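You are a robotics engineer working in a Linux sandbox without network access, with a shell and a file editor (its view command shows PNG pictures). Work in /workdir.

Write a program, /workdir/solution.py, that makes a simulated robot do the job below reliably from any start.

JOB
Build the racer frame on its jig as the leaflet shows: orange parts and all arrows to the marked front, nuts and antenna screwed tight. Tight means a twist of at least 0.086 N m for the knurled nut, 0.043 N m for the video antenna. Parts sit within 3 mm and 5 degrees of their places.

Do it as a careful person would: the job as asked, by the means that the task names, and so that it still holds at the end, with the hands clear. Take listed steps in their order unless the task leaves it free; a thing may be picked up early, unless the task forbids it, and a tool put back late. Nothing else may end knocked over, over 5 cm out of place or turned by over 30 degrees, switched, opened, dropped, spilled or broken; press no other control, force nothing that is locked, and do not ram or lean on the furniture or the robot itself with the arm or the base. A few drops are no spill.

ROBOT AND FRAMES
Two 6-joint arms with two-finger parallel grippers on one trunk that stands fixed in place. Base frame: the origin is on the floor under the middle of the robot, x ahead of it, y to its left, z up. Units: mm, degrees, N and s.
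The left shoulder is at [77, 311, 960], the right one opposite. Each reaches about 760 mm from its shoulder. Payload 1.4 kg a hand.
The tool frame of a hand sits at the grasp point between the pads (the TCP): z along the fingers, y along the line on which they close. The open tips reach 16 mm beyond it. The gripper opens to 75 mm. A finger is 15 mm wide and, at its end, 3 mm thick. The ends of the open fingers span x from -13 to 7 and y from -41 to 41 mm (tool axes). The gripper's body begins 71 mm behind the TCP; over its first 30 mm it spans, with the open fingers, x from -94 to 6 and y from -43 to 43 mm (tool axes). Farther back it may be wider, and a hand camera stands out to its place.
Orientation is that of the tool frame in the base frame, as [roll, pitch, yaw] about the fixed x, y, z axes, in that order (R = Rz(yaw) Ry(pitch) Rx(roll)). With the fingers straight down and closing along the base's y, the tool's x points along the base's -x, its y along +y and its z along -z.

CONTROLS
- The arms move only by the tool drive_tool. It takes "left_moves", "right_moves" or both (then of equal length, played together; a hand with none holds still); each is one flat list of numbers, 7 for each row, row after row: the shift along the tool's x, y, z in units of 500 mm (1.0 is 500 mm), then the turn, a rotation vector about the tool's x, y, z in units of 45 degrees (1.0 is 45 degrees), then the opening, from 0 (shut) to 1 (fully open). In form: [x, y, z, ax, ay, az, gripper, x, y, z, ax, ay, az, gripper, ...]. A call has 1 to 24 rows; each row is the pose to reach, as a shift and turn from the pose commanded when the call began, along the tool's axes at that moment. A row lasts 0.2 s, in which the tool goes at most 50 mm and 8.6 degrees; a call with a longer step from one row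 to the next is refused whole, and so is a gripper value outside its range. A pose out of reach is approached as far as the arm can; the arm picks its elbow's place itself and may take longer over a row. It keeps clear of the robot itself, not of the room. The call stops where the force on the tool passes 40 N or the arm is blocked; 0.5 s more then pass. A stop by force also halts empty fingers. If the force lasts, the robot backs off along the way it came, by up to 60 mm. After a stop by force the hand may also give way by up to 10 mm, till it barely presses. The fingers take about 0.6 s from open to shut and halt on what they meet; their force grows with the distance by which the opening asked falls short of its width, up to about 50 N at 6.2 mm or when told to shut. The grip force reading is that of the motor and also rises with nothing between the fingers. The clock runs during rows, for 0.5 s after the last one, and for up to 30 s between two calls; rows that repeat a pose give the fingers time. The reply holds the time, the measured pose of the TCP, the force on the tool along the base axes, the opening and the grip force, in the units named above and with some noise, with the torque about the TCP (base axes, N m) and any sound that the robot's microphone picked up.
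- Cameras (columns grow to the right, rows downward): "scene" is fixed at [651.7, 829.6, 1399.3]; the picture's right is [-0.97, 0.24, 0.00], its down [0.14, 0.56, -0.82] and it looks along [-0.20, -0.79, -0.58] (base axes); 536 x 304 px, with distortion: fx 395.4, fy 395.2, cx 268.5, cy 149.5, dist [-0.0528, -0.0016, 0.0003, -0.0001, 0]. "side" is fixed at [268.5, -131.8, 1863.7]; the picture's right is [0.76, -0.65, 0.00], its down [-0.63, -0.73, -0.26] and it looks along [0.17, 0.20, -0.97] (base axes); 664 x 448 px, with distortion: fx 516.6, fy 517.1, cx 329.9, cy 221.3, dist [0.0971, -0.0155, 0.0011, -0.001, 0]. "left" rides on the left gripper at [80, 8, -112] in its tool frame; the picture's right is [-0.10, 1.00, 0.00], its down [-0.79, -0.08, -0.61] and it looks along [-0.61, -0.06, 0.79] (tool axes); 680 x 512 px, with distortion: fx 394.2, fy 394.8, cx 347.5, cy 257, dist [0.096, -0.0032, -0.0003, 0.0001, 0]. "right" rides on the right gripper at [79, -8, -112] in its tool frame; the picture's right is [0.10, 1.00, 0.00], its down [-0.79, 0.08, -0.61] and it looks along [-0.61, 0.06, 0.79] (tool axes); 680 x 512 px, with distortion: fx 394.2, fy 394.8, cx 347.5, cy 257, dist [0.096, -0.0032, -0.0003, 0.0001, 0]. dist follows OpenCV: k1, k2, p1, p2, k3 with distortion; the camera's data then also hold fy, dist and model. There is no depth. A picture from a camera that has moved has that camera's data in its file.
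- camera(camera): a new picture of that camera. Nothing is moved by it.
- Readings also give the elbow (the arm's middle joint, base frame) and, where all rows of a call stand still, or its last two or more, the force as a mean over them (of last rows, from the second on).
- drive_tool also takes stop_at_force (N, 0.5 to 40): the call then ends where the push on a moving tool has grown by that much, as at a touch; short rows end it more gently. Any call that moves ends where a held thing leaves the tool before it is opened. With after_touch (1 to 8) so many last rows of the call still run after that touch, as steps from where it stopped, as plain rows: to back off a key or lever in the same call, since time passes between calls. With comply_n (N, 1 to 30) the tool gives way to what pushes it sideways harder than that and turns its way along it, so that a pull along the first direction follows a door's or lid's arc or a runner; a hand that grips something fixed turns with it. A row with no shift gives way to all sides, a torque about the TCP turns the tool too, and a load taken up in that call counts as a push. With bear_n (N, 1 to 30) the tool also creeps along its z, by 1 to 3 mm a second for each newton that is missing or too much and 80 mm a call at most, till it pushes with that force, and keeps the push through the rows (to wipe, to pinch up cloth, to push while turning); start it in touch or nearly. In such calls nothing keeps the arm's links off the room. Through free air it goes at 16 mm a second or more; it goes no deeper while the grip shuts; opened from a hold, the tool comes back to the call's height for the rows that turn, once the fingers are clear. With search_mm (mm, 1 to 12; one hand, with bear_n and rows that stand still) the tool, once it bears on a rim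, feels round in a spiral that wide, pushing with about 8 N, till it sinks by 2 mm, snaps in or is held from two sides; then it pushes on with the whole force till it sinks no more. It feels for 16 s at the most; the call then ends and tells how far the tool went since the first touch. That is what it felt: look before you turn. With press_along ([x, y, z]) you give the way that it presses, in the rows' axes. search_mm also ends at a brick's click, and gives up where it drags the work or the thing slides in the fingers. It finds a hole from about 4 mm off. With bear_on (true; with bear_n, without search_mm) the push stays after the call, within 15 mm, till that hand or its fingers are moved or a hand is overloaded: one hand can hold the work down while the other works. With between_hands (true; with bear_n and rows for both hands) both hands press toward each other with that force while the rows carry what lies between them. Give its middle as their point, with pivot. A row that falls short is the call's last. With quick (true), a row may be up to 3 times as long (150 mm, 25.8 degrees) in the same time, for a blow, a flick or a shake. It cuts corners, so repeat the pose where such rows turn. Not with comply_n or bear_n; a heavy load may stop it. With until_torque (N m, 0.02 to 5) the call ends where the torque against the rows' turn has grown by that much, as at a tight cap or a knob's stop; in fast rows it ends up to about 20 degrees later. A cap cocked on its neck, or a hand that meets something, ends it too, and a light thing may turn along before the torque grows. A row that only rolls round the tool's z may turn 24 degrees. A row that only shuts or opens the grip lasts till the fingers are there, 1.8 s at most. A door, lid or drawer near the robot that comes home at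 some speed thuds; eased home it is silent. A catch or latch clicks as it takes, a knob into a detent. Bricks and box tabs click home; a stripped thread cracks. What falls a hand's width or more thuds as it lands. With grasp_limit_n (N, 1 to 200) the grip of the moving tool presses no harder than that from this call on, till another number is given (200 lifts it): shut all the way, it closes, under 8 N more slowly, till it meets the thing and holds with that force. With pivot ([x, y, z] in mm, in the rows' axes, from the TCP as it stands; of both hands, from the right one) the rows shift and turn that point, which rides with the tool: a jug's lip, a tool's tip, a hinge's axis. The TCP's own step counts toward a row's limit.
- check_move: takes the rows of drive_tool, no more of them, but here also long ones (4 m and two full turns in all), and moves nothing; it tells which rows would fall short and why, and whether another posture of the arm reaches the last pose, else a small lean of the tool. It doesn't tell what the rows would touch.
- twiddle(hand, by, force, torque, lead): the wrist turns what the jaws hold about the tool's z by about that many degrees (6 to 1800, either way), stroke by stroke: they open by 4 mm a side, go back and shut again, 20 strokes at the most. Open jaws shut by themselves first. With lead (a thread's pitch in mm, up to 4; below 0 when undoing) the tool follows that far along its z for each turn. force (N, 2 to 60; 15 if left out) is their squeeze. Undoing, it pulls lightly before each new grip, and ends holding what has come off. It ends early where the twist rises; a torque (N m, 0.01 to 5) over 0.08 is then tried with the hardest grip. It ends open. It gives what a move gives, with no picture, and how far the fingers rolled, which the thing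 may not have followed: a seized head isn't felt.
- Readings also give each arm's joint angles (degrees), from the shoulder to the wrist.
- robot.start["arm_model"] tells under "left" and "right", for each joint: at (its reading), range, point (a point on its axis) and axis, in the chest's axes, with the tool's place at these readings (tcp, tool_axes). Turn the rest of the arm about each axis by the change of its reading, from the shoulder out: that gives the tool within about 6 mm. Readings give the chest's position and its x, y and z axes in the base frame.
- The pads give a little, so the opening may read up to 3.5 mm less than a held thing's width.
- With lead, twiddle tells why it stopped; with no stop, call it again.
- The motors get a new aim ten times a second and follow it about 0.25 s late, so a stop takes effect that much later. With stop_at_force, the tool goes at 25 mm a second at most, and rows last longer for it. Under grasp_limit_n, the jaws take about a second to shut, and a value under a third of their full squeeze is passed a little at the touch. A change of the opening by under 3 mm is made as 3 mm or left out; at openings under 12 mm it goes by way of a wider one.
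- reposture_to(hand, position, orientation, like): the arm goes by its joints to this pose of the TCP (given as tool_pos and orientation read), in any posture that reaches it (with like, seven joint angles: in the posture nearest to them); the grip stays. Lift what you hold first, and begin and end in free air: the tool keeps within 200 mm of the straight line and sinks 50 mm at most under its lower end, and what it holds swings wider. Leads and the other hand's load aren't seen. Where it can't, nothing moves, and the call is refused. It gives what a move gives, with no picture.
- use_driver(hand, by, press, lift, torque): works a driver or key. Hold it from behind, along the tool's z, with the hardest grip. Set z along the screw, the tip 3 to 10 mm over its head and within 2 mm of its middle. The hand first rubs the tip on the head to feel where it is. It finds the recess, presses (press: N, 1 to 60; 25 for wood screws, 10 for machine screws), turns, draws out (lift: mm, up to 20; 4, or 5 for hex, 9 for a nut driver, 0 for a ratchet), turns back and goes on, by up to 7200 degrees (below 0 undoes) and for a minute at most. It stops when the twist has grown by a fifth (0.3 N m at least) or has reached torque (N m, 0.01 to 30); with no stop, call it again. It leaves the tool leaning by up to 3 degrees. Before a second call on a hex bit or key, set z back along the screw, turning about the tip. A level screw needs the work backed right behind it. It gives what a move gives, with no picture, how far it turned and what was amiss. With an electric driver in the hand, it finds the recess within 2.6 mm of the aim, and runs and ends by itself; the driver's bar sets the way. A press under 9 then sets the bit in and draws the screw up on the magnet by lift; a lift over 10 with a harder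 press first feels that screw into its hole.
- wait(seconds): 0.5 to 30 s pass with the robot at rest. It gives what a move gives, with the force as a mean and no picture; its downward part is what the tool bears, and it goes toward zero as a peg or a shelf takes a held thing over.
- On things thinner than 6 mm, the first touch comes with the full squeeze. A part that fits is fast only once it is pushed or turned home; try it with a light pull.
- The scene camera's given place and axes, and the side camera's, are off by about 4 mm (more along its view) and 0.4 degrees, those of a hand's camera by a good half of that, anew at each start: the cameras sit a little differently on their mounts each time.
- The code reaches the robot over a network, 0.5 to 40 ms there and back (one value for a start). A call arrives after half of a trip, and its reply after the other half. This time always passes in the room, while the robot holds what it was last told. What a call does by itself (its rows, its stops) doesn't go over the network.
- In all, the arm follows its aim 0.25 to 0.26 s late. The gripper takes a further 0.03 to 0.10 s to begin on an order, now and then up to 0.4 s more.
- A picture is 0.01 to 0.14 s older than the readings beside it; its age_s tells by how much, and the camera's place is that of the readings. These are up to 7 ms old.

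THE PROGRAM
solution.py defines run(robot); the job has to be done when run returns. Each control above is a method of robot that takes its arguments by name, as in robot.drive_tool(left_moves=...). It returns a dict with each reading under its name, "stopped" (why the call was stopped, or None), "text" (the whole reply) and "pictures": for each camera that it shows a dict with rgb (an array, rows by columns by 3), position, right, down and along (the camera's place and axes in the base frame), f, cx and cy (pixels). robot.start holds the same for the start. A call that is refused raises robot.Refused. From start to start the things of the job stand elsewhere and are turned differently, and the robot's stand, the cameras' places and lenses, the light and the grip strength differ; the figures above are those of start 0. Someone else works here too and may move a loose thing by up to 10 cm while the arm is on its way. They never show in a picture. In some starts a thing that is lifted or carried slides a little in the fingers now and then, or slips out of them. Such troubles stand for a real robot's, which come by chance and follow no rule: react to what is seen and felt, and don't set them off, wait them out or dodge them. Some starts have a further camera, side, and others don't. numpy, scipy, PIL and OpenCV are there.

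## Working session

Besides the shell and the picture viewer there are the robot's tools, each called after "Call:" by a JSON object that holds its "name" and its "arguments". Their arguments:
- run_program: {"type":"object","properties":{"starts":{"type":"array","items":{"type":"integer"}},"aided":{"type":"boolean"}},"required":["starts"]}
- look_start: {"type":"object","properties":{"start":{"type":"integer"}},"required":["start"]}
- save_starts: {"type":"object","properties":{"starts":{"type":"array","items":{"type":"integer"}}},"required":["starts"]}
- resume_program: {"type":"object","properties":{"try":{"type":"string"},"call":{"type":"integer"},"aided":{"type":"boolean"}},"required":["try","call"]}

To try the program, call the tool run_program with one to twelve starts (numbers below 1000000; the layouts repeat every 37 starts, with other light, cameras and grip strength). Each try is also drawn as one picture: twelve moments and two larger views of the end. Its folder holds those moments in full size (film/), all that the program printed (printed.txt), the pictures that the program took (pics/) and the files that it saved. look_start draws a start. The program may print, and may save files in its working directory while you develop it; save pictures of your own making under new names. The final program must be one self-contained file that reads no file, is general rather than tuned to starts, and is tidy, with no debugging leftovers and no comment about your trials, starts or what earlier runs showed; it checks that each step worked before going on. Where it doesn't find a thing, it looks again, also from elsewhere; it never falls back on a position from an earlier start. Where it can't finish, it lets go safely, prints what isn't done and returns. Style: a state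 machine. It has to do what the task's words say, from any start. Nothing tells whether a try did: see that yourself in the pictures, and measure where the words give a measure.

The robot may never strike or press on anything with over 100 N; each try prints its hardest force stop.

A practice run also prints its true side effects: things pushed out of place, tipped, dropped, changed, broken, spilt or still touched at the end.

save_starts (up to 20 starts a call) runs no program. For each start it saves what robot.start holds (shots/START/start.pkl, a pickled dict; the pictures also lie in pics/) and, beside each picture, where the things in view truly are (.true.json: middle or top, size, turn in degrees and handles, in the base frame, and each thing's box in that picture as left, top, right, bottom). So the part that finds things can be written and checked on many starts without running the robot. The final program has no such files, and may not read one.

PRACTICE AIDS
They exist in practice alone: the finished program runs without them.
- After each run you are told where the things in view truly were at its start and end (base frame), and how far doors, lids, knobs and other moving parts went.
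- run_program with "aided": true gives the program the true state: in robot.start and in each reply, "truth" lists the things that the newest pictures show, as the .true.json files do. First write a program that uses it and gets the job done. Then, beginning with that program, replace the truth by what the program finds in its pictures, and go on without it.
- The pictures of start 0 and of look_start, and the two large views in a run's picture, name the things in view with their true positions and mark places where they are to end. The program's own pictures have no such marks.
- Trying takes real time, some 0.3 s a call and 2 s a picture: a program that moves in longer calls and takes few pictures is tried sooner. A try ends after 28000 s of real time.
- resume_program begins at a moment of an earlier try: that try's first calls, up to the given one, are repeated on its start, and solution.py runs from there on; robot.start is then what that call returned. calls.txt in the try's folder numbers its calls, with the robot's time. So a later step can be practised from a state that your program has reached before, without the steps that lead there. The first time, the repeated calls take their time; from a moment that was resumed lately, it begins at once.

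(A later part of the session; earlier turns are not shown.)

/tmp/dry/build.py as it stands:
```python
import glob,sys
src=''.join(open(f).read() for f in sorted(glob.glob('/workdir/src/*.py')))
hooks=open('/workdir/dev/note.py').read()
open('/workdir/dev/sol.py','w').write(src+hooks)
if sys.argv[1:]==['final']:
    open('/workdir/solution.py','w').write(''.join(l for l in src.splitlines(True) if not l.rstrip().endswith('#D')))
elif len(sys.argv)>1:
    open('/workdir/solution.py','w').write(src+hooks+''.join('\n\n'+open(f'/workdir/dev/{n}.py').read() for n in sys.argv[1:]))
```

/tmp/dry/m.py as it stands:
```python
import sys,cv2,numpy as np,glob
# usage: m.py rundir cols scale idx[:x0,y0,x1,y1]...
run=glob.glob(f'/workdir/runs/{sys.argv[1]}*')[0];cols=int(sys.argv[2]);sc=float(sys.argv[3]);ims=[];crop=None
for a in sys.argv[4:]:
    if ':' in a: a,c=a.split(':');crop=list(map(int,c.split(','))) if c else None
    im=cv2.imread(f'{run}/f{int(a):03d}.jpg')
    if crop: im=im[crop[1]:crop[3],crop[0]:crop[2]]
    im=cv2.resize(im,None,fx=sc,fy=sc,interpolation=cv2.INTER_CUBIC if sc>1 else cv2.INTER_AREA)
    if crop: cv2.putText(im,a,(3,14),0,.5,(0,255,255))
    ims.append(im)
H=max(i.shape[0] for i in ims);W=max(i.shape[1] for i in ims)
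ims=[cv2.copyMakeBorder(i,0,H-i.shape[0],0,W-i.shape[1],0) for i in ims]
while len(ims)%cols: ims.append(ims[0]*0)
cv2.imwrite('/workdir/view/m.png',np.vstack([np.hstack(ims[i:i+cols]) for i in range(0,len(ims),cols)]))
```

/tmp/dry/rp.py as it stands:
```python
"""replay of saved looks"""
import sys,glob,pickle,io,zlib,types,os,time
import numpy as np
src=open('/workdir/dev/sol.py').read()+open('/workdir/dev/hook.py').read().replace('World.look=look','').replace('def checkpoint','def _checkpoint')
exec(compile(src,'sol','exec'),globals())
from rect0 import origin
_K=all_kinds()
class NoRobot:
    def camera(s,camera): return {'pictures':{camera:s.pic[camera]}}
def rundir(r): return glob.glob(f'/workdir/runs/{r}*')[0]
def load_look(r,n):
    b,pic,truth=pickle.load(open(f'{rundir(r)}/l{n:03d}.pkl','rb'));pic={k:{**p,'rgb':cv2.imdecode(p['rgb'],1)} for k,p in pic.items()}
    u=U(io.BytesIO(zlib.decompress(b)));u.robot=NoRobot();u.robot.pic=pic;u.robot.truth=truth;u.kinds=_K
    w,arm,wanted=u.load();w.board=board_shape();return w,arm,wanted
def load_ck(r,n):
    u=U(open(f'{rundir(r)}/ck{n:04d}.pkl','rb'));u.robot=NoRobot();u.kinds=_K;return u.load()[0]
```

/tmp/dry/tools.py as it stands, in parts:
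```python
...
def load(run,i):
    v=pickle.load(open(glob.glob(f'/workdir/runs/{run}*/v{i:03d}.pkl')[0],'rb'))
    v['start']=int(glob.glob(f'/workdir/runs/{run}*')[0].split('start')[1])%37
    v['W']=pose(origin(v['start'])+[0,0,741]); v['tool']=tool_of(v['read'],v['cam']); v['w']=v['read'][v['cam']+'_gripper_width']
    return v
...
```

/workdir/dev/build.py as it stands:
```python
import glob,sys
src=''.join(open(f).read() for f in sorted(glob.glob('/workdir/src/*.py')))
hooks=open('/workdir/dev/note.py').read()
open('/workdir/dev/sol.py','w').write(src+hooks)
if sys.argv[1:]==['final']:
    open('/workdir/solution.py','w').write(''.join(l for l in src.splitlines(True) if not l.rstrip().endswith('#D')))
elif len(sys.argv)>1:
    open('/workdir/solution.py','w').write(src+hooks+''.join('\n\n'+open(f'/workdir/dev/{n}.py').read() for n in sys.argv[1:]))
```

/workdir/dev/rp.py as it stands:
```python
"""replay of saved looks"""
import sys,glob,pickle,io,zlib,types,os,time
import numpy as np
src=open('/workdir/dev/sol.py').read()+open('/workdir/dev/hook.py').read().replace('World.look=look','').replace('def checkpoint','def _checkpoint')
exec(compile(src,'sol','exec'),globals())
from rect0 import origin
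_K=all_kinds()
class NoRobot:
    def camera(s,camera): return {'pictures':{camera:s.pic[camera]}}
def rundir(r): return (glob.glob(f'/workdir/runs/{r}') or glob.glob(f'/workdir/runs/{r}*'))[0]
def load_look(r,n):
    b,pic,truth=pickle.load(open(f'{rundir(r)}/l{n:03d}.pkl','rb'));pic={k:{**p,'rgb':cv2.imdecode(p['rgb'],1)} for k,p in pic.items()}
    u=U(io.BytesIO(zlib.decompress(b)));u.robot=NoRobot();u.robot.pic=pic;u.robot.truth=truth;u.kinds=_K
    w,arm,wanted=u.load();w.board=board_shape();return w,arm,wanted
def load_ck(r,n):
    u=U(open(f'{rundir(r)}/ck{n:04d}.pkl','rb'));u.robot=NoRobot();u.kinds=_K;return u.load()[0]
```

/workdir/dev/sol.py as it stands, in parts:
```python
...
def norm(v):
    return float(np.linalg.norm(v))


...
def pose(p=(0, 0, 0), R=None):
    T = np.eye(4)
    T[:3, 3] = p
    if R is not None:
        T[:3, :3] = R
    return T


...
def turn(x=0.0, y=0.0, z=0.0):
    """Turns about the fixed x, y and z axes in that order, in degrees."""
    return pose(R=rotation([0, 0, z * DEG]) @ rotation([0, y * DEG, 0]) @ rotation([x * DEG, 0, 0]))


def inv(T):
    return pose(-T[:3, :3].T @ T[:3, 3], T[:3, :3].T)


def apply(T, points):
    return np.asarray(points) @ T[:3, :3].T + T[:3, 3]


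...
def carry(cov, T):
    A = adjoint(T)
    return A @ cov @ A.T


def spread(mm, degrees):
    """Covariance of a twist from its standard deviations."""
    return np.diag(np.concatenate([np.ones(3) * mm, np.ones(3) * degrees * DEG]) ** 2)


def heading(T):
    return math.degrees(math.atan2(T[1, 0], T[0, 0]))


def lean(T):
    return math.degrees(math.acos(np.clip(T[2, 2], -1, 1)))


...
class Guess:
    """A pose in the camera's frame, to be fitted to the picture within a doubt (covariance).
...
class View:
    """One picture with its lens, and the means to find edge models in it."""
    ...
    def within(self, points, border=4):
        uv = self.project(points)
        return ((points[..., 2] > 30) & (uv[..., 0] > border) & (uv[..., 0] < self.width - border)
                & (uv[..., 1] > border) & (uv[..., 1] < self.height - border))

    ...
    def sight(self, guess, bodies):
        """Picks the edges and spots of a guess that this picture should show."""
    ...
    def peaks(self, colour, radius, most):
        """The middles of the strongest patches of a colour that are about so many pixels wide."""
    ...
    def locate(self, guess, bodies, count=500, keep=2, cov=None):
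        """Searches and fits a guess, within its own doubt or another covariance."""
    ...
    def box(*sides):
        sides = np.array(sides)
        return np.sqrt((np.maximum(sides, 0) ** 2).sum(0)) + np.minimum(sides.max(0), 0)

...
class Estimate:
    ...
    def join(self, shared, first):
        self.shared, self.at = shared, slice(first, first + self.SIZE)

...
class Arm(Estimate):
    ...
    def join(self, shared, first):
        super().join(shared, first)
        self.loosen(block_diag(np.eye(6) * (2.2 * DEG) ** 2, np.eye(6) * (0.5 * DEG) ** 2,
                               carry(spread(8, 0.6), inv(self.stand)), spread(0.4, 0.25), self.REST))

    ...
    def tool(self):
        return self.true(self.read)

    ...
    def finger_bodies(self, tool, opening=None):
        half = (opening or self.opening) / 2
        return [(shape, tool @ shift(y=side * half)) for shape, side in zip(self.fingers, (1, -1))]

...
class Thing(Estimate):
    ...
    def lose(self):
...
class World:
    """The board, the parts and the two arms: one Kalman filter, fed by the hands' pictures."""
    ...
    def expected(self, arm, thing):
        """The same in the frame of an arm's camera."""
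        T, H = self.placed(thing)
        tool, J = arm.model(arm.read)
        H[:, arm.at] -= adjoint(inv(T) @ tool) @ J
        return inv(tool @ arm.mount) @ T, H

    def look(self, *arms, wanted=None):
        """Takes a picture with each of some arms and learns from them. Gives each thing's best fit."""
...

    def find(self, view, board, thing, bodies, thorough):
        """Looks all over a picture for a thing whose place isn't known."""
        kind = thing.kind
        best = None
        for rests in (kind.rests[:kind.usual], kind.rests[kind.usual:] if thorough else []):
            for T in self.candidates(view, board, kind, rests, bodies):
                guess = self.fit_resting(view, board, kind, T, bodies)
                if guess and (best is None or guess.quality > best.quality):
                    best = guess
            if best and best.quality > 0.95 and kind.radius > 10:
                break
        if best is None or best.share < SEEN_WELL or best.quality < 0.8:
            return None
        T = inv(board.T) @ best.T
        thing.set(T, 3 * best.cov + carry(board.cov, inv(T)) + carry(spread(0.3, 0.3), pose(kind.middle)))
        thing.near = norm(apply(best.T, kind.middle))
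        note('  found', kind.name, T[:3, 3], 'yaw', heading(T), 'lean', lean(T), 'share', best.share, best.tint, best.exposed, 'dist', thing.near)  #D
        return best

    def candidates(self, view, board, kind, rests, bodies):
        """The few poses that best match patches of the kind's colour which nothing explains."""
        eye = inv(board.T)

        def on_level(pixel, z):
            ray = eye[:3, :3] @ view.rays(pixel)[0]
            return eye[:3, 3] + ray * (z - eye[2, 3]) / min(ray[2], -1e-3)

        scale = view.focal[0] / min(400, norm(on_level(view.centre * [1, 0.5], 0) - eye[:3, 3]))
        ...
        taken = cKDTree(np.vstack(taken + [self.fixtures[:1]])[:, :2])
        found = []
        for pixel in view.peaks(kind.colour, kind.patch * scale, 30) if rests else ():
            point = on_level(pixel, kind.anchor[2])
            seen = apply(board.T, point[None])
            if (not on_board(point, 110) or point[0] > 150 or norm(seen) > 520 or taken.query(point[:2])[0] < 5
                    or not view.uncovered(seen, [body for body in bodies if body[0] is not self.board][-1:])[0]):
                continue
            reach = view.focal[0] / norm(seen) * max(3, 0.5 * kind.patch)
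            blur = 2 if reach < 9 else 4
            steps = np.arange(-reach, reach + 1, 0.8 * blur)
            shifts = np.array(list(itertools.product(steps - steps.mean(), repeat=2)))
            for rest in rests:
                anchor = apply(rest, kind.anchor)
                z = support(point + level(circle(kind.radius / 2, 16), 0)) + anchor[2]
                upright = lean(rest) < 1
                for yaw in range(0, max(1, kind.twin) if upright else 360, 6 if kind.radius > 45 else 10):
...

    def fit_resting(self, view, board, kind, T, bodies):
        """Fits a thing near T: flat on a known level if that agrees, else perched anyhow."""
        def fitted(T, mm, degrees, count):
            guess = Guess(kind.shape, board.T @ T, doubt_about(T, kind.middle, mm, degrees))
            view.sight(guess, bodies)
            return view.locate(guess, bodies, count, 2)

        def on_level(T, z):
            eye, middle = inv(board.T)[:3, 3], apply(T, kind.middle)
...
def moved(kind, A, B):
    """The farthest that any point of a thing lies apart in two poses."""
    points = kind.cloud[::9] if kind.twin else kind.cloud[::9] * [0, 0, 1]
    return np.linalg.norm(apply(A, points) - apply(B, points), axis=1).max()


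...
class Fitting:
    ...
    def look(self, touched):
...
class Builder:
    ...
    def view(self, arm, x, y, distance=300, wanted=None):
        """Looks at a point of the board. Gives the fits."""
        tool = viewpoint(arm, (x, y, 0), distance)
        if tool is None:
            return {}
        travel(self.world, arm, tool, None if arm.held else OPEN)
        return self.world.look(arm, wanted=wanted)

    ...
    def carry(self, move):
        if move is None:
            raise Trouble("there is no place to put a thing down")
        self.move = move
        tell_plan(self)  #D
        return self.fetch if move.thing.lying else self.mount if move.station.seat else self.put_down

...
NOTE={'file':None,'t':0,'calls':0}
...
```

```bash
cd /workdir; grep -n "STATE\|PLAN\|make way\|found\|gone\|TROUBLE\|TRUTH" runs/027_start101/log.txt | grep -v "STATE choose" | awk -F'[][ ]' '$2<=30 || $2>=560 && $2<=655' | cut -d: -f2- | cut -c1-210 | grep -v "STATE search" | head -60; cat dev/m.py
```

```text
[0 0] STATE survey wall 7 cpu 4
[3 8]   found blue motor arm [ 66.32 196.1    8.08] yaw -89.45 lean 0.11 share 0.69 0.77 0.88 dist 397.65
[3 8]   found arm clamp [  54.71 -162.43    8.24] yaw 0.07 lean 0.39 share 0.83 1.00 1.00 dist 358.16
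[3 8]   found speed controller [ -34.77 -162.93    6.92] yaw 89.71 lean 0.33 share 0.82 0.60 1.00 dist 313.77
[5 15]   found top plate [  55.02 -266.77    7.98] yaw -180.00 lean 0.23 share 0.76 1.00 1.00 dist 319.17
[5 15]   found flight controller [ -34.84 -238.79    7.04] yaw -0.03 lean 0.02 share 0.82 0.68 1.00 dist 274.88
[5 15]   found video antenna [ -35.12 -299.55    0.02] yaw -0.35 lean 0.43 share 0.84 0.56 1.00 dist 262.37
[7 19]   found camera cage [-128.63 -174.57   -0.01] yaw -102.64 lean 0.31 share 0.71 0.78 0.89 dist 326.93
[7 19]   found knurled nut [-145.18  -81.03   -0.01] yaw 0.69 lean 0.14 share 0.96 0.79 1.00 dist 362.44
[11 34]   found orange motor arm [  1.36 195.78   8.3 ] yaw -90.02 lean 0.17 share 0.82 0.61 1.00 dist 301.05
[11 34]   found blue motor arm [-62.38 195.72   8.14] yaw -89.79 lean 0.22 share 0.78 0.65 1.00 dist 267.58
[13 37]   found orange motor arm [-126.19  195.28    8.3 ] yaw -89.89 lean 0.14 share 0.73 0.94 0.88 dist 326.84
[13 37]   found knurled nut [-145.28  -26.84   -0.03] yaw 0.26 lean 0.17 share 0.92 0.66 1.00 dist 306.41
[13 37]   found knurled nut [-145.31   81.04    0.  ] yaw 1.39 lean 0.10 share 0.90 0.58 1.00 dist 290.97
[13 37]   found knurled nut [-145.38   27.06   -0.04] yaw 0.34 lean 0.19 share 0.93 0.51 1.00 dist 293.87
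[13 37] TRUTH bottom -0.0,0.0,-0.0,0d; orange -0.6,2.8,0.2,0d; orange -0.3,2.3,0.3,0d; blue m -0.1,2.9,-0.1,0d; blue m -0.7,2.9,0.4,0d; arm cl 0.2,0.1,-0.2,0d; top pl 0.1,0.3,-0.1,0d; speed  0.1,0.1,0.1,-0d; fl
[13 37] PLAN blue motor arm cost 0.8 left G[-43.3   0.   13.6] y-90t24 open 25.4 > y-45t24 seat rel 0.0
[13 37] STATE fetch wall 74 cpu 19
[28 57] TRUTH bottom -0.0,0.1,-0.0,0d; orange -0.6,2.7,-0.1,-0d; orange -0.3,2.3,0.3,0d; blue m -0.3,2.7,0.1,1d; arm cl 0.3,0.1,-0.7,0d; top pl -0.0,0.3,0.3,0d; speed  0.0,0.1,0.1,-0d; flight 0.1,0.2,0.1,-0d; c
[28 57] PLAN blue motor arm cost 0.4 left G[-42.9   0.1  12.3] held > y-44t25 seat rel 0.0
[28 57] STATE mount wall 111 cpu 22
[576 666] STATE check wall 1894 cpu 199
[578 666] STATE advance wall 1899 cpu 201
[578 666] TRUTH bottom -0.6,0.3,0.2,-0d; orange 2.5,-2.2,-0.3,1d; orange 2.2,2.8,0.2,-0d; blue m -2.7,1.7,0.2,-0d; blue m -1.9,-2.3,0.1,-0d; arm cl -0.5,0.2,0.1,-0d; top pl -0.3,0.3,0.2,0d; speed  -0.5,-0.8,0.2
[578 666] PLAN flight controller cost 1.5 right G[-0.  -1.8 16.1] y90t18 open 51 > y90t18 seat rel 1.5
[578 666] STATE fetch wall 1899 cpu 202
[589 684] TRUTH bottom -0.5,0.3,0.1,-0d; orange 2.6,-2.0,-0.3,1d; orange 2.5,2.8,0.3,-0d; blue m -2.7,1.9,0.2,-0d; blue m -1.9,-2.2,-0.0,0d; arm cl -0.4,0.3,0.2,-0d; top pl -0.3,0.3,0.2,0d; speed  -0.5,-0.8,0.1
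[589 684] PLAN flight controller cost 1.1 right G[-0.3 -1.6 14.8] held > y90t17 seat rel 1.5
[589 684] STATE mount wall 1928 cpu 204
[614 707] STATE check wall 2025 cpu 210
[616 707] STATE advance wall 2029 cpu 211
[616 707] TRUTH bottom -0.7,0.3,0.3,-0d; orange 2.1,-2.2,-0.1,1d; orange 2.3,2.8,0.2,-0d; blue m -2.7,1.9,0.3,0d; blue m -2.2,-2.2,0.3,0d; arm cl -0.5,0.2,0.2,-0d; top pl -0.3,0.3,0.2,0d; speed  -0.7,-1.1,0.2,-
[620 719] TRUTH bottom -0.7,0.3,0.3,-0d; orange 2.4,-2.1,-0.2,1d; orange 2.3,2.9,0.3,-0d; blue m -2.6,1.9,0.1,0d; blue m -2.3,-2.0,0.2,0d; arm cl -0.5,0.2,0.2,0d; top pl -0.3,0.1,0.3,0d; speed  -0.8,-0.8,0.1,-1
[622 723] TRUTH bottom -0.7,0.3,0.3,-0d; orange 2.5,-2.2,-0.2,1d; orange 2.1,3.1,0.4,-1d; blue m -2.6,1.8,0.3,-0d; blue m -2.1,-2.2,0.2,0d; arm cl -0.5,0.3,0.3,-0d; top pl -0.3,0.1,0.3,0d; speed  -0.8,-0.6,0.1,
[624 727] TRUTH bottom -0.7,0.3,0.3,-0d; orange 2.4,-2.1,-0.2,1d; orange 2.1,2.7,-0.0,-0d; blue m -2.5,1.6,0.2,-0d; blue m -2.1,-2.2,0.3,0d; arm cl -0.4,0.1,0.2,-0d; top pl -0.3,0.1,0.3,0d; speed  -0.7,-0.8,0.2
[626 729] TRUTH bottom -0.7,0.3,0.3,-0d; orange 2.4,-2.1,-0.2,1d; orange 2.2,2.9,0.2,-0d; blue m -2.5,1.9,0.3,0d; blue m -2.1,-2.2,0.3,0d; arm cl -0.5,0.2,0.2,-0d; top pl -0.4,0.1,0.3,0d; speed  -0.6,-0.8,0.3,-
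[628 731] TRUTH bottom -0.6,0.3,0.3,-0d; orange 2.4,-2.1,-0.2,1d; orange 2.2,2.8,0.2,-0d; blue m -2.4,1.7,0.2,0d; blue m -2.1,-2.2,0.3,0d; arm cl -0.5,0.2,0.2,-0d; top pl -0.4,0.1,0.3,0d; speed  -0.5,-0.8,0.3,-
[630 737] TRUTH bottom -0.7,0.3,0.3,-0d; orange 2.4,-2.3,-0.4,1d; orange 2.2,2.8,0.3,-0d; blue m -2.7,1.8,0.4,-0d; blue m -2.1,-2.2,0.0,0d; arm cl -0.6,0.1,0.1,-0d; top pl -0.2,0.2,0.2,0d; speed  -0.7,-0.7,0.3,
[632 740] TRUTH bottom -0.7,0.3,0.3,-0d; orange 2.4,-1.8,-0.3,0d; orange 2.3,2.5,0.1,0d; blue m -2.6,1.8,0.4,-0d; blue m -2.1,-2.2,0.2,0d; arm cl -0.6,0.1,0.2,0d; top pl -0.2,0.3,0.1,0d; speed  -0.6,-0.4,0.4,-0
[635 750] TRUTH bottom -0.7,0.3,0.2,-0d; orange 2.2,-2.4,-0.2,1d; orange 2.3,3.0,0.2,-1d; blue m -2.5,2.0,0.2,0d; blue m -2.1,-2.2,0.3,0d; arm cl -0.5,0.2,0.1,-0d; top pl -0.2,0.3,0.1,0d; speed  -0.7,-0.5,0.1,-
[637 753] TRUTH bottom -0.7,0.3,0.2,-0d; orange 2.2,-2.2,-0.4,1d; orange 2.2,2.6,0.3,-0d; blue m -2.5,1.9,0.3,0d; blue m -2.1,-2.1,0.3,0d; arm cl -0.6,0.3,0.1,-0d; top pl -0.2,0.3,0.1,0d; speed  -0.6,-0.5,0.2,-
[639 756] TRUTH bottom -0.7,0.3,0.2,-0d; orange 2.3,-2.3,-0.2,1d; orange 2.4,2.8,0.3,-0d; blue m -2.5,2.0,0.3,0d; blue m -2.2,-2.0,0.2,0d; arm cl -0.5,0.3,0.1,-0d; top pl -0.2,0.2,0.1,0d; speed  -0.7,-0.6,-0.1,
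[641 758] TRUTH bottom -0.6,0.3,0.2,-0d; orange 2.4,-2.1,-0.3,1d; orange 2.3,2.9,0.2,-0d; blue m -2.5,2.0,0.3,0d; blue m -2.2,-2.1,0.4,0d; arm cl -0.5,0.3,0.1,0d; top pl -0.2,0.3,0.1,0d; speed  -0.5,-0.7,0.2,-1
[643 761] TRUTH bottom -0.6,0.3,0.2,-0d; orange 2.4,-2.1,-0.3,1d; orange 2.3,2.9,0.2,-0d; blue m -2.5,2.0,0.3,0d; blue m -2.1,-2.1,0.2,0d; arm cl -0.5,0.3,0.1,-0d; top pl -0.2,0.3,0.1,0d; speed  -0.5,-0.7,0.2,-
[645 764] TRUTH bottom -0.6,0.3,0.2,-0d; orange 2.4,-2.1,-0.3,1d; orange 2.3,2.9,0.2,-0d; blue m -2.5,2.0,0.3,0d; blue m -2.1,-2.1,0.2,0d; arm cl -0.5,0.3,0.1,-0d; top pl -0.2,0.3,0.1,0d; speed  -0.5,-0.7,0.2,-
[647 768] TRUTH bottom -0.7,0.3,0.2,-0d; orange 2.4,-2.1,-0.3,1d; orange 2.6,2.5,0.2,0d; blue m -2.6,1.9,0.1,0d; blue m -2.2,-2.0,0.2,0d; arm cl -0.5,0.3,0.2,0d; top pl -0.1,0.0,0.2,0d; speed  -0.8,-0.8,-0.0,-0
[649 770] TRUTH bottom -0.6,0.3,0.2,-0d; orange 2.5,-2.3,-0.3,1d; orange 2.2,3.0,0.2,-0d; blue m -2.6,1.6,0.4,-0d; blue m -2.2,-2.0,0.2,0d; arm cl -0.5,0.3,0.2,0d; top pl -0.1,-0.0,0.2,0d; speed  -0.6,-0.6,0.3,
[651 774] TRUTH bottom -0.6,0.3,0.2,-0d; orange 2.4,-2.1,-0.3,1d; orange 2.1,2.8,0.1,-0d; blue m -2.5,1.5,0.2,-0d; blue m -1.7,-2.5,0.1,-0d; arm cl -0.5,0.3,0.2,-0d; top pl -0.1,0.2,0.1,0d; speed  -0.5,-0.9,0.2
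[653 777]   found tail mount [-136.42 -301.24   39.57] yaw -173.23 lean 174.22 share 0.64 0.59 1.00 dist 252.72
[653 777] TRUTH bottom -0.6,0.3,0.2,-0d; orange 2.4,-2.1,-0.3,1d; orange 2.6,2.6,0.2,0d; blue m -2.4,1.7,0.1,0d; blue m -2.1,-2.1,0.2,0d; arm cl -0.5,0.3,0.2,0d; top pl -0.2,0.2,0.2,0d; speed  -0.5,-0.8,0.2,-1d
[653 777] STATE make_way wall 2156 cpu 239
[653 777] NOTE make way tail mount 0
[655 788]   found tail mount [-134.96 -300.69   38.44] yaw -173.59 lean 179.91 share 0.64 0.50 1.00 dist 256.59
[655 788] TRUTH bottom -0.6,0.3,0.2,-0d; orange 2.4,-2.1,-0.3,1d; orange 2.6,2.6,0.1,0d; blue m -2.7,1.8,-0.1,0d; blue m -2.1,-2.2,0.2,0d; arm cl -0.5,0.3,0.2,0d; top pl -0.2,0.2,0.2,0d; speed  -0.6,-0.8,0.1,-1
[655 788] STATE make_way wall 2176 cpu 248
[655 788] NOTE make way tail mount 1
import sys,cv2,numpy as np,glob
# usage: m.py rundir cols scale idx[:x0,y0,x1,y1]...
run=(glob.glob(f'/workdir/runs/{sys.argv[1]}') or glob.glob(f'/workdir/runs/{sys.argv[1]}*'))[0];cols=int(sys.argv[2]);sc=float(sys.argv[3]);ims=[];crop=None
for a in sys.argv[4:]:
    if ':' in a: a,c=a.split(':');crop=list(map(int,c.split(','))) if c else None
    im=cv2.imread(f'{run}/f{int(a):03d}.jpg')
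    if crop: im=im[crop[1]:crop[3],crop[0]:crop[2]]
    im=cv2.resize(im,None,fx=sc,fy=sc,interpolation=cv2.INTER_CUBIC if sc>1 else cv2.INTER_AREA)
    if crop: cv2.putText(im,a,(3,14),0,.5,(0,255,255))
    ims.append(im)
H=max(i.shape[0] for i in ims);W=max(i.shape[1] for i in ims)
ims=[cv2.copyMakeBorder(i,0,H-i.shape[0],0,W-i.shape[1],0) for i in ims]
while len(ims)%cols: ims.append(ims[0]*0)
cv2.imwrite('/workdir/view/m.png',np.vstack([np.hstack(ims[i:i+cols]) for i in range(0,len(ims),cols)]))
```

```bash
cd /workdir; grep -n "film" runs/027_start101/log.txt | awk -F'[][ ]+' '$2>=616 && $2<=660 || $2<=7' | sed 's/.*\[\([0-9]*\) .*film/\1/' | tr '\n' ';'; echo; python3 - <<'E'
import re
L=open('/workdir/runs/027_start101/log.txt').read().split('\n')
f=[int(l.split()[-1]) for l in L if ' film ' in l and 616<int(l[1:].split()[0])<660]
import os
os.system('python3 dev/m.py 027_start101 3 0.5 2 '+' '.join(map(str,f[:3]+f[-6:-1])))
E
```

```text
3 0;5 1;7 2;616 246;616 247;620 248;622 249;624 250;626 251;628 252;630 253;632 254;635 255;637 256;639 257;641 258;643 259;645 260;647 261;649 262;651 263;653 264;655 265;657 266;659 267;
```

View /workdir/view/m.png

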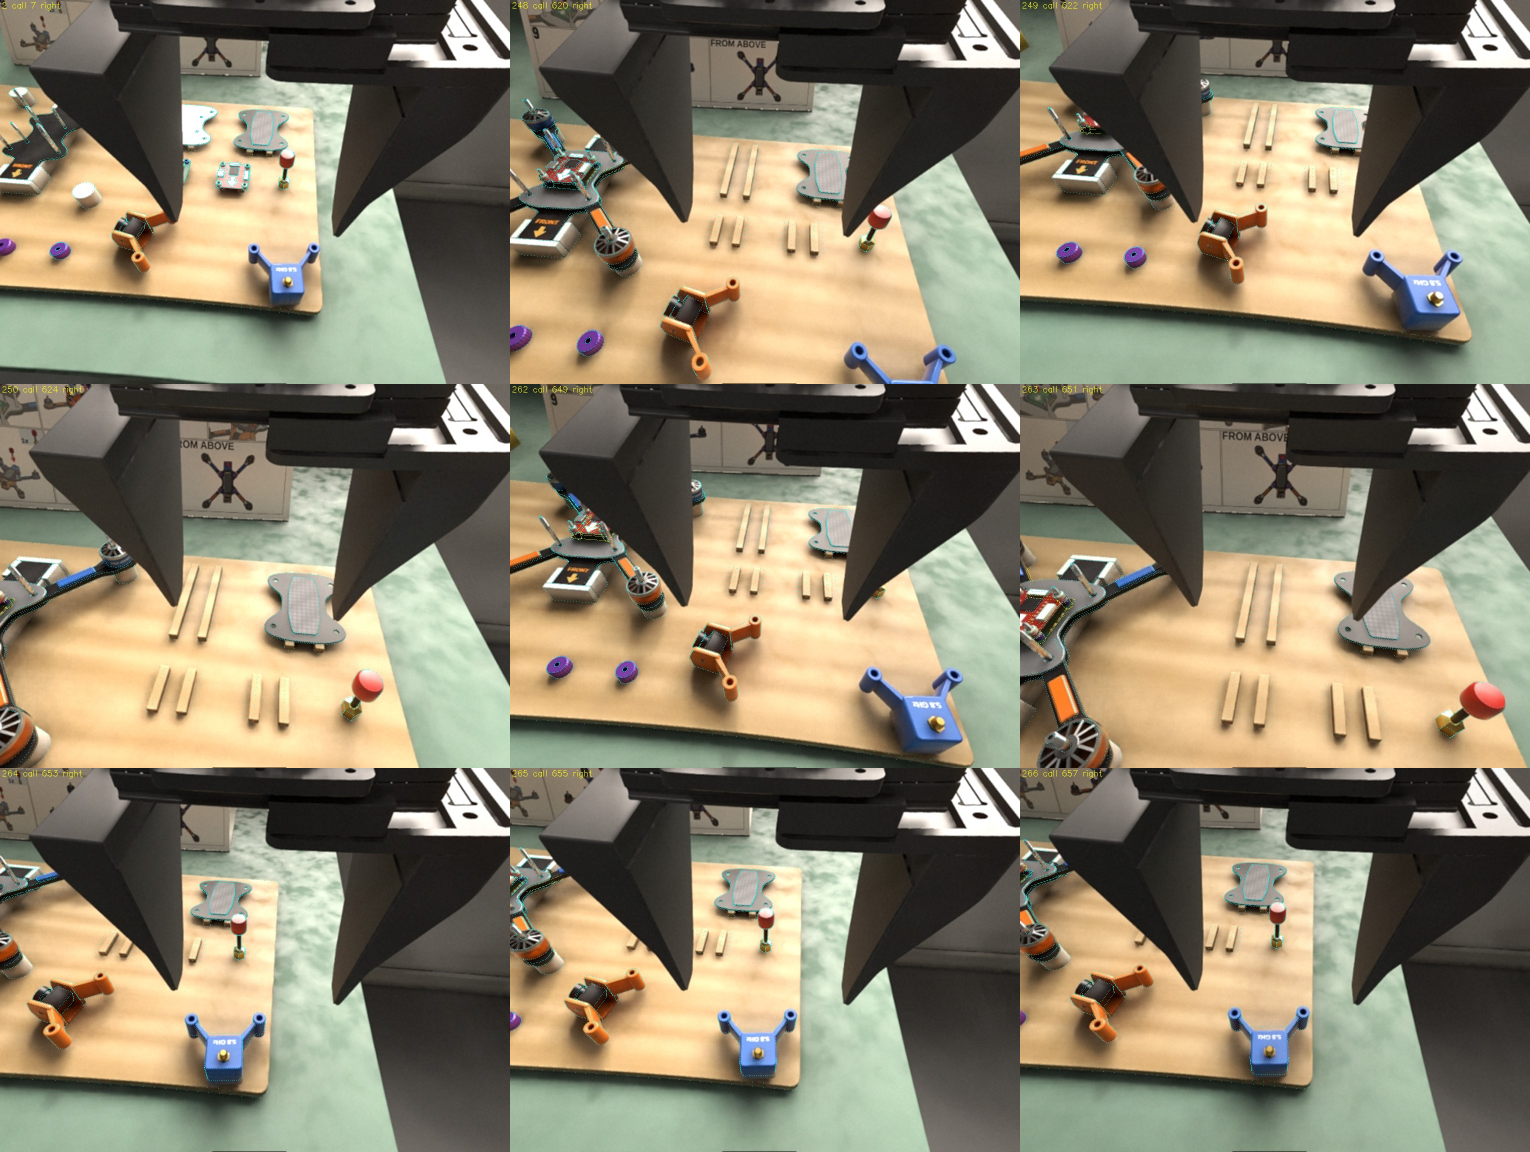

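```bash
cd /workdir/dev; cat > t62.py <<'E'
from rp import *
import rp
NOTE['print']=0
def test(run,n,key='tail'):
    w,arms,wanted=load_look(run,n);arm=arms[0]
    _c=World.candidates;_f=World.fit_resting
    def cand(s,view,board,kind,rests,bodies):
        r=_c(s,view,board,kind,rests,bodies)
        if kind is s.kinds[key]: print(' cands',[(apply(T,kind.middle).round(),round(heading(T)),round(lean(T))) for T in r],'peaks',view.peaks(kind.colour,30,5).tolist())
        return r
    def fr(s,view,board,kind,T,bodies):
        r=_f(s,view,board,kind,T,bodies)
        if kind is s.kinds[key]: 
            if r: P=inv(board.T)@r.T;print('   fit',apply(P,kind.middle).round(),round(heading(P)),round(lean(P)),'%.2f %.2f %.2f'%(r.share,r.tint,r.exposed))
            else: print('   none')
        return r
    World.candidates=cand;World.fit_resting=fr
    print(n);w.look(*arms,wanted=wanted);World.candidates=_c;World.fit_resting=_f
if __name__=='__main__':
  for n in (2,249,262,264): test('027_start101',n)
E
python3 t62.py
```

```text
2
 cands [(array([-175., -301.,   23.]), -174, 90), (array([-173., -296.,   23.]), 174, 90), (array([-161., -297.,   19.]), -80, 0)] peaks [[298.5, 130.5]]
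   fit [-173. -301.   23.] 176 90 0.36 0.47 1.00
   fit [-175. -301.   23.] 177 90 0.34 0.49 1.00
   fit [-163. -294.   19.] -83 0 0.46 0.35 1.00
 cands [] peaks [[298.5, 130.5]]
249
 cands [(array([-162., -298.,   23.]), 106, 90), (array([-177., -300.,   23.]), 126, 90), (array([-175., -298.,   23.]), 124, 90)] peaks [[146.5, 104.5]]
   fit [-164. -297.   20.] 95 105 0.35 0.49 0.99
   fit [-180. -296.   25.] 131 90 0.24 0.42 1.00
   fit [-177. -297.   19.] 129 90 0.21 0.46 0.98
 cands [(array([-162., -295.,   19.]), -80, 180), (array([-161., -295.,   19.]), 150, 180), (array([-157., -304.,   19.]), -60, 180)] peaks [[146.5, 104.5]]
   fit [-165. -290.   19.] -91 180 0.38 0.47 1.00
   fit [-154. -302.   14.] 178 175 0.47 0.49 1.00
   fit [-152. -304.   15.] -62 180 0.27 0.51 1.00
262
 cands [(array([-162., -301.,   23.]), 124, 90), (array([-174., -295.,   23.]), 116, 90), (array([-164., -300.,   23.]), 126, 90)] peaks [[134.5, 54.5], [598.5, 360.5]]
   fit [-161. -302.   20.] 124 90 0.21 0.58 0.87
   fit [-175. -298.   25.] 123 90 0.30 0.47 0.69
   fit [-164. -305.   27.] 133 90 0.23 0.56 0.96
 cands [(array([-164., -296.,   19.]), -80, 180)] peaks [[134.5, 54.5], [598.5, 360.5]]
   fit [-165. -293.   19.] -86 180 0.38 0.58 0.89
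264
 cands [(array([-171., -309.,   23.]), -174, 90), (array([-172., -302.,   23.]), -166, 90), (array([-173., -301.,   23.]), -164, 90)] peaks [[380.5, 116.5], [616.5, 366.5]]
   fit [-162. -308.   25.] 178 94 0.42 0.50 1.00
   fit [-166. -298.   22.] -172 90 0.28 0.56 0.97
   fit [-159. -306.   11.] 173 103 0.30 0.55 0.97
 cands [(array([-160., -306.,   19.]), 80, 180), (array([-162., -297.,   19.]), -80, 180), (array([-162., -300.,   19.]), 160, 180)] peaks [[380.5, 116.5], [616.5, 366.5]]
   fit [-161. -313.   20.] 100 157 0.46 0.47 0.94
   fit [-166. -294.   19.] -85 180 0.57 0.36 1.00
   fit [-152. -303.   18.] -173 174 0.65 0.69 1.00
```

```bash
cd /workdir/dev; cat > mk_find.py <<'E'
"""collects test cases for find: looks in which a loose thing is well known and in plain view"""
from rp import *
import rp,random
NOTE['print']=0
random.seed(1);cases=[]
for d in sorted(glob.glob('/workdir/runs/02[67]_start*')):
    run=d.split('/')[-1];ls=sorted(int(f[-7:-4]) for f in glob.glob(d+'/l???.pkl'));got={}
    ls=[n for n in ls if n<330];random.shuffle(ls)
    for n in ls[:70]:
        w,arms,wanted=load_look(run,n)
        for ai,arm in enumerate(arms):
            view=None
            for i,th in enumerate(w.things):
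                k=th.kind.name
                if not th.lying or th.goal is not None or got.get(k,0)>=(3 if k[:4] in('tail','came') else 1): continue
                T,_=w.expected(arm,th);m=apply(T,th.kind.middle)
                if norm(m)>380 or norm(m)<170: continue
                view=view or View(w.robot.pic[arm.hand]);view.fingers=arm.finger_bodies(inv(arm.mount))
                if not view.within(m,30): continue
                g=Guess(th.kind.shape,T,spread(2,2));view.sight(g,[]);
                if g.exposed<0.9: continue
                g=view.locate(g,[],200,1)
                if g.share<0.6: continue
                got[k]=got.get(k,0)+1;cases.append((run,n,ai,i,k))
    print(run,sum(got.values()),flush=True)
pickle.dump(cases,open('find_cases.pkl','wb'))
E
time timeout 580 python3 mk_find.py | tr '\n' ' '
```

```text
026_start37 11 026_start38 5 026_start40 8 026_start42 7 026_start43 5 026_start47 6 026_start53 7 026_start54 8 026_start58 8 026_start66 10 026_start68 11 026_start71 7 027_start100 7 027_start101 11 027_start76 5 027_start78 7 027_start81 10 027_start82 6 027_start83 7 027_start86 11 027_start87 11 027_start89 10 027_start94 9 027_start98 6 
real	2m22.502s
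user	2m10.972s
sys	0m4.162s
```

```bash
cd /workdir/dev; cat > t63.py <<'E'
"""find benchmark; variants are (name, function)"""
from rp import *
import rp,collections
NOTE['print']=0
def capture(case):
    run,n,ai,i,k=case;w,arms,wanted=load_look(run,n);arm=arms[ai];th=w.things[i];T0=th.T.copy();th.lose();box=[]
    _f=World.find
    def f(s,view,board,thing,bodies,thorough):
        if thing is th: box.append((view,board,bodies))
    World.find=f;w.look(arm,wanted=th);World.find=_f
    return (w,th,T0,*box[0]) if box else None
def bench(variants,cases):
    res=collections.defaultdict(lambda:collections.Counter())
    for case in cases:
        c=capture(case)
        if not c: continue
        w,th,T0,view,board,bodies=c;row=[]
        for name,setup in variants:
            setup();t=time.process_time();th.T=None;g=w.find(view,board,th,bodies,True);t=time.process_time()-t
            r='miss' if g is None else 'ok' if min(moved(th.kind,th.T@tw,T0) for tw in th.kind.twins)<6 else 'WRONG'
            res[name,case[4][:4]][r]+=1;res[name,case[4][:4]]['t']+=t;row.append(r)
        if any(r!='ok' for r in row): print(case,row,flush=True)
    for k in sorted(res,key=lambda k:k[::-1]): print(k,{a:round(b) for a,b in res[k].items()})
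cases=pickle.load(open('find_cases.pkl','rb'))+[('027_start101',n,0,-1,'tail mount') for n in()]
if __name__=='__main__':
    import inspect,textwrap
    S=src[src.index('    def candidates'):src.index('    def fit_resting')]
    def variant(*subs):
        s=textwrap.dedent(S)
        for a,b in subs: assert a in s,a;s=s.replace(a,b)
        ns=dict(rp.__dict__);exec(s,ns)
        return lambda:setattr(World,'candidates',ns['candidates'])
    V=[('old',variant()),('wide',variant(('0.5 * kind.patch','0.95 * kind.patch')))]
    k=int(sys.argv[1]);bench(V,[c for c in cases if c[4][:4] in('tail','came')][k::2])
E
python3 build.py; (timeout 580 python3 t63.py 0 > /tmp/a0 & timeout 580 python3 t63.py 1 > /tmp/a1; wait); cat /tmp/a0 /tmp/a1
```

```text
('026_start47', 70, 1, 8, 'camera cage') ['miss', 'ok']
('026_start54', 70, 1, 8, 'camera cage') ['miss', 'ok']
('027_start94', 213, 0, 8, 'camera cage') ['miss', 'ok']
('old', 'came') {'ok': 15, 't': 16, 'miss': 3}
('wide', 'came') {'ok': 18, 't': 10}
('old', 'tail') {'ok': 4, 't': 4}
('wide', 'tail') {'ok': 4, 't': 5}
('026_start47', 62, 1, 8, 'camera cage') ['WRONG', 'ok']
('026_start54', 60, 1, 8, 'camera cage') ['miss', 'ok']
('026_start68', 181, 0, 8, 'camera cage') ['miss', 'ok']
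('027_start89', 170, 0, 8, 'camera cage') ['miss', 'miss']
('old', 'came') {'ok': 14, 't': 17, 'WRONG': 1, 'miss': 3}
('wide', 'came') {'ok': 17, 't': 16, 'miss': 1}
('old', 'tail') {'ok': 3, 't': 2}
('wide', 'tail') {'ok': 3, 't': 3}
```

```bash
cd /workdir/dev; cat > mk_find2.py <<'E'
"""more cases: early looks, with the pose that the thing was known to have later"""
from rp import *
import rp
NOTE['print']=0
cases=[]
for d in sorted(glob.glob('/workdir/runs/02[67]_start*')):
    run=d.split('/')[-1];L=open(d+'/log.txt').read().split('\n')
    for key,name in(('tail','tail mount'),('cage','camera cage'),('antenna','video antenna')):
        i=[i for i,l in enumerate(L) if 'gripped '+name in l]
        if run=='027_start101' and key=='tail':
            P=pose((-153,-303,19.4))@turn(z=187)@pose((-18.2,0,-19.4));last=270
        elif not i: continue
        else:
            last=[int(l.split()[-1]) for l in L[:i[0]] if '  film ' in l][-1]
            while not os.path.exists(f'{d}/l{last:03d}.pkl'): last-=1
            w,_,_=load_look(run,last);P=[t for t in w.things if t.kind.name==name][0].T
        films=[int(l.split()[-1]) for j,l in enumerate(L) if '  film ' in l and any('STATE search' in x or 'STATE survey' in x for x in [[x for x in L[:j] if 'STATE' in x][-1]])]
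        for n in [f for f in films if f<=last and (f<6 or f>last-25)]+[last-2]:
            if not os.path.exists(f'{d}/l{n:03d}.pkl') or P is None: continue
            w,arms,_=load_look(run,n);arm=arms[0];j=[j for j,t in enumerate(w.things) if t.kind.name==name][0];th=w.things[j]
            if th.holder: continue
            T=inv(arm.tool@arm.mount)@P;m=apply(T,th.kind.middle);view=View(w.robot.pic[arm.hand]);view.fingers=arm.finger_bodies(inv(arm.mount))
            if norm(m)>430 or not view.within(m,30): continue
            g=Guess(th.kind.shape,T,carry(spread(5,2),pose(th.kind.middle)));view.sight(g,[])
            if g.exposed<0.85: continue
            g=view.locate(g,[],1500,2)
            if g.share<0.58 or g.tint<0.3: continue
            cases.append(((run,n,0,j,name),P))
    print(run,len(cases),flush=True)
pickle.dump(cases,open('find_cases2.pkl','wb'))
E
time timeout 580 python3 mk_find2.py | tr '\n' ' '
```

```text
026_start37 4 026_start38 8 026_start40 11 026_start42 13 026_start43 15 026_start47 22 026_start53 25 026_start54 31 026_start58 35 026_start66 39 026_start68 45 026_start71 52 027_start100 59 027_start101 71 027_start76 77 027_start78 82 027_start81 94 027_start82 100 027_start83 108 027_start86 116 027_start87 123 027_start89 131 027_start94 137 027_start98 144 
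real	0m57.223s
user	0m55.991s
sys	0m1.022s
```

```bash
cd /workdir/dev; cat > t64.py <<'E'
from t63 import *
import t63,textwrap
def capture(cP):
    (run,n,ai,i,k),P=cP[5];w,arms,wanted=load_look(run,n);arm=arms[ai];th=w.things[i];th.lose();box=[]
    _f=World.find
    def f(s,view,board,thing,bodies,thorough):
        if thing is th: box.append((view,board,bodies))
    World.find=f;w.look(arm,wanted=th);World.find=_f
    return (w,th,P,*box[0]) if box else None
t63.capture=capture
S=src[src.index('    def find(self'):src.index('    def fit_resting')]
def variant(*subs):
    s=textwrap.dedent(S)
    for a,b in subs: assert a in s,a;s=s.replace(a,b)
    ns=dict(rp.__dict__);exec(s,ns)
    def setup(): World.candidates=ns['candidates'];World.find=ns['find']
    return setup
class C(tuple):
    def __repr__(s): return repr(tuple(s[:5]))
wide=('0.5 * kind.patch','0.95 * kind.patch');split=('(kind.rests[:kind.usual],','(kind.rests[:1], kind.rests[1:kind.usual],')
if __name__=='__main__':
    V=[('old',variant()),('wide',variant(wide)),('wide+split',variant(wide,split))]
    cs=[C((*c,(c,P))) for c,P in pickle.load(open('find_cases2.pkl','rb'))]
    bench(V,cs[int(sys.argv[1])::2])
E
(timeout 580 python3 t64.py 0 > /tmp/a0 & timeout 580 python3 t64.py 1 > /tmp/a1; wait); cat /tmp/a0 /tmp/a1
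```

```text
('026_start54', 156, 0, 8, 'camera cage') ['miss', 'miss', 'miss']
('026_start71', 158, 0, 8, 'camera cage') ['miss', 'ok', 'ok']
('027_start101', 249, 0, 9, 'tail mount') ['miss', 'ok', 'ok']
('027_start101', 262, 0, 9, 'tail mount') ['miss', 'ok', 'ok']
('027_start101', 265, 0, 9, 'tail mount') ['WRONG', 'ok', 'ok']
('027_start101', 267, 0, 9, 'tail mount') ['WRONG', 'ok', 'ok']
('027_start101', 269, 0, 9, 'tail mount') ['miss', 'ok', 'ok']
('027_start101', 268, 0, 9, 'tail mount') ['WRONG', 'ok', 'ok']
('027_start81', 2, 0, 9, 'tail mount') ['miss', 'ok', 'ok']
('027_start81', 159, 0, 9, 'tail mount') ['miss', 'ok', 'ok']
('027_start81', 173, 0, 9, 'tail mount') ['miss', 'ok', 'ok']
('027_start81', 177, 0, 9, 'tail mount') ['miss', 'ok', 'ok']
('027_start98', 218, 0, 8, 'camera cage') ['miss', 'ok', 'ok']
('old', 'came') {'ok': 20, 't': 13, 'miss': 3}
('wide', 'came') {'ok': 22, 't': 13, 'miss': 1}
('wide+split', 'came') {'ok': 22, 't': 12, 'miss': 1}
('old', 'tail') {'ok': 19, 't': 30, 'miss': 7, 'WRONG': 3}
('wide', 'tail') {'ok': 29, 't': 29}
('wide+split', 'tail') {'ok': 29, 't': 14}
('old', 'vide') {'ok': 20, 't': 6}
('wide', 'vide') {'ok': 20, 't': 5}
('wide+split', 'vide') {'ok': 20, 't': 5}
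('026_start37', 198, 0, 8, 'camera cage') ['miss', 'ok', 'ok']
('026_start54', 2, 0, 9, 'tail mount') ['WRONG', 'ok', 'ok']
('026_start71', 2, 0, 9, 'tail mount') ['WRONG', 'WRONG', 'ok']
('027_start101', 2, 0, 9, 'tail mount') ['miss', 'ok', 'ok']
('027_start101', 252, 0, 9, 'tail mount') ['miss', 'WRONG', 'ok']
('027_start101', 264, 0, 9, 'tail mount') ['WRONG', 'ok', 'ok']
('027_start101', 266, 0, 9, 'tail mount') ['WRONG', 'ok', 'ok']
('027_start101', 268, 0, 9, 'tail mount') ['WRONG', 'ok', 'ok']
('027_start101', 270, 0, 9, 'tail mount') ['WRONG', 'ok', 'ok']
('027_start81', 157, 0, 9, 'tail mount') ['miss', 'ok', 'ok']
('027_start81', 172, 0, 9, 'tail mount') ['WRONG', 'ok', 'ok']
('027_start81', 174, 0, 9, 'tail mount') ['miss', 'ok', 'ok']
('027_start87', 207, 0, 8, 'camera cage') ['miss', 'ok', 'ok']
('027_start89', 213, 0, 8, 'camera cage') ['miss', 'miss', 'miss']
('027_start94', 2, 0, 14, 'video antenna') ['WRONG', 'ok', 'WRONG']
('old', 'came') {'ok': 19, 't': 16, 'miss': 3}
('wide', 'came') {'ok': 21, 't': 12, 'miss': 1}
('wide+split', 'came') {'ok': 21, 't': 12, 'miss': 1}
('old', 'tail') {'ok': 19, 't': 30, 'WRONG': 7, 'miss': 4}
('wide', 'tail') {'ok': 28, 't': 32, 'WRONG': 2}
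('wide+split', 'tail') {'ok': 30, 't': 15}
('old', 'vide') {'ok': 19, 't': 7, 'WRONG': 1}
('wide', 'vide') {'ok': 20, 't': 7}
('wide+split', 'vide') {'ok': 19, 't': 5, 'WRONG': 1}
```

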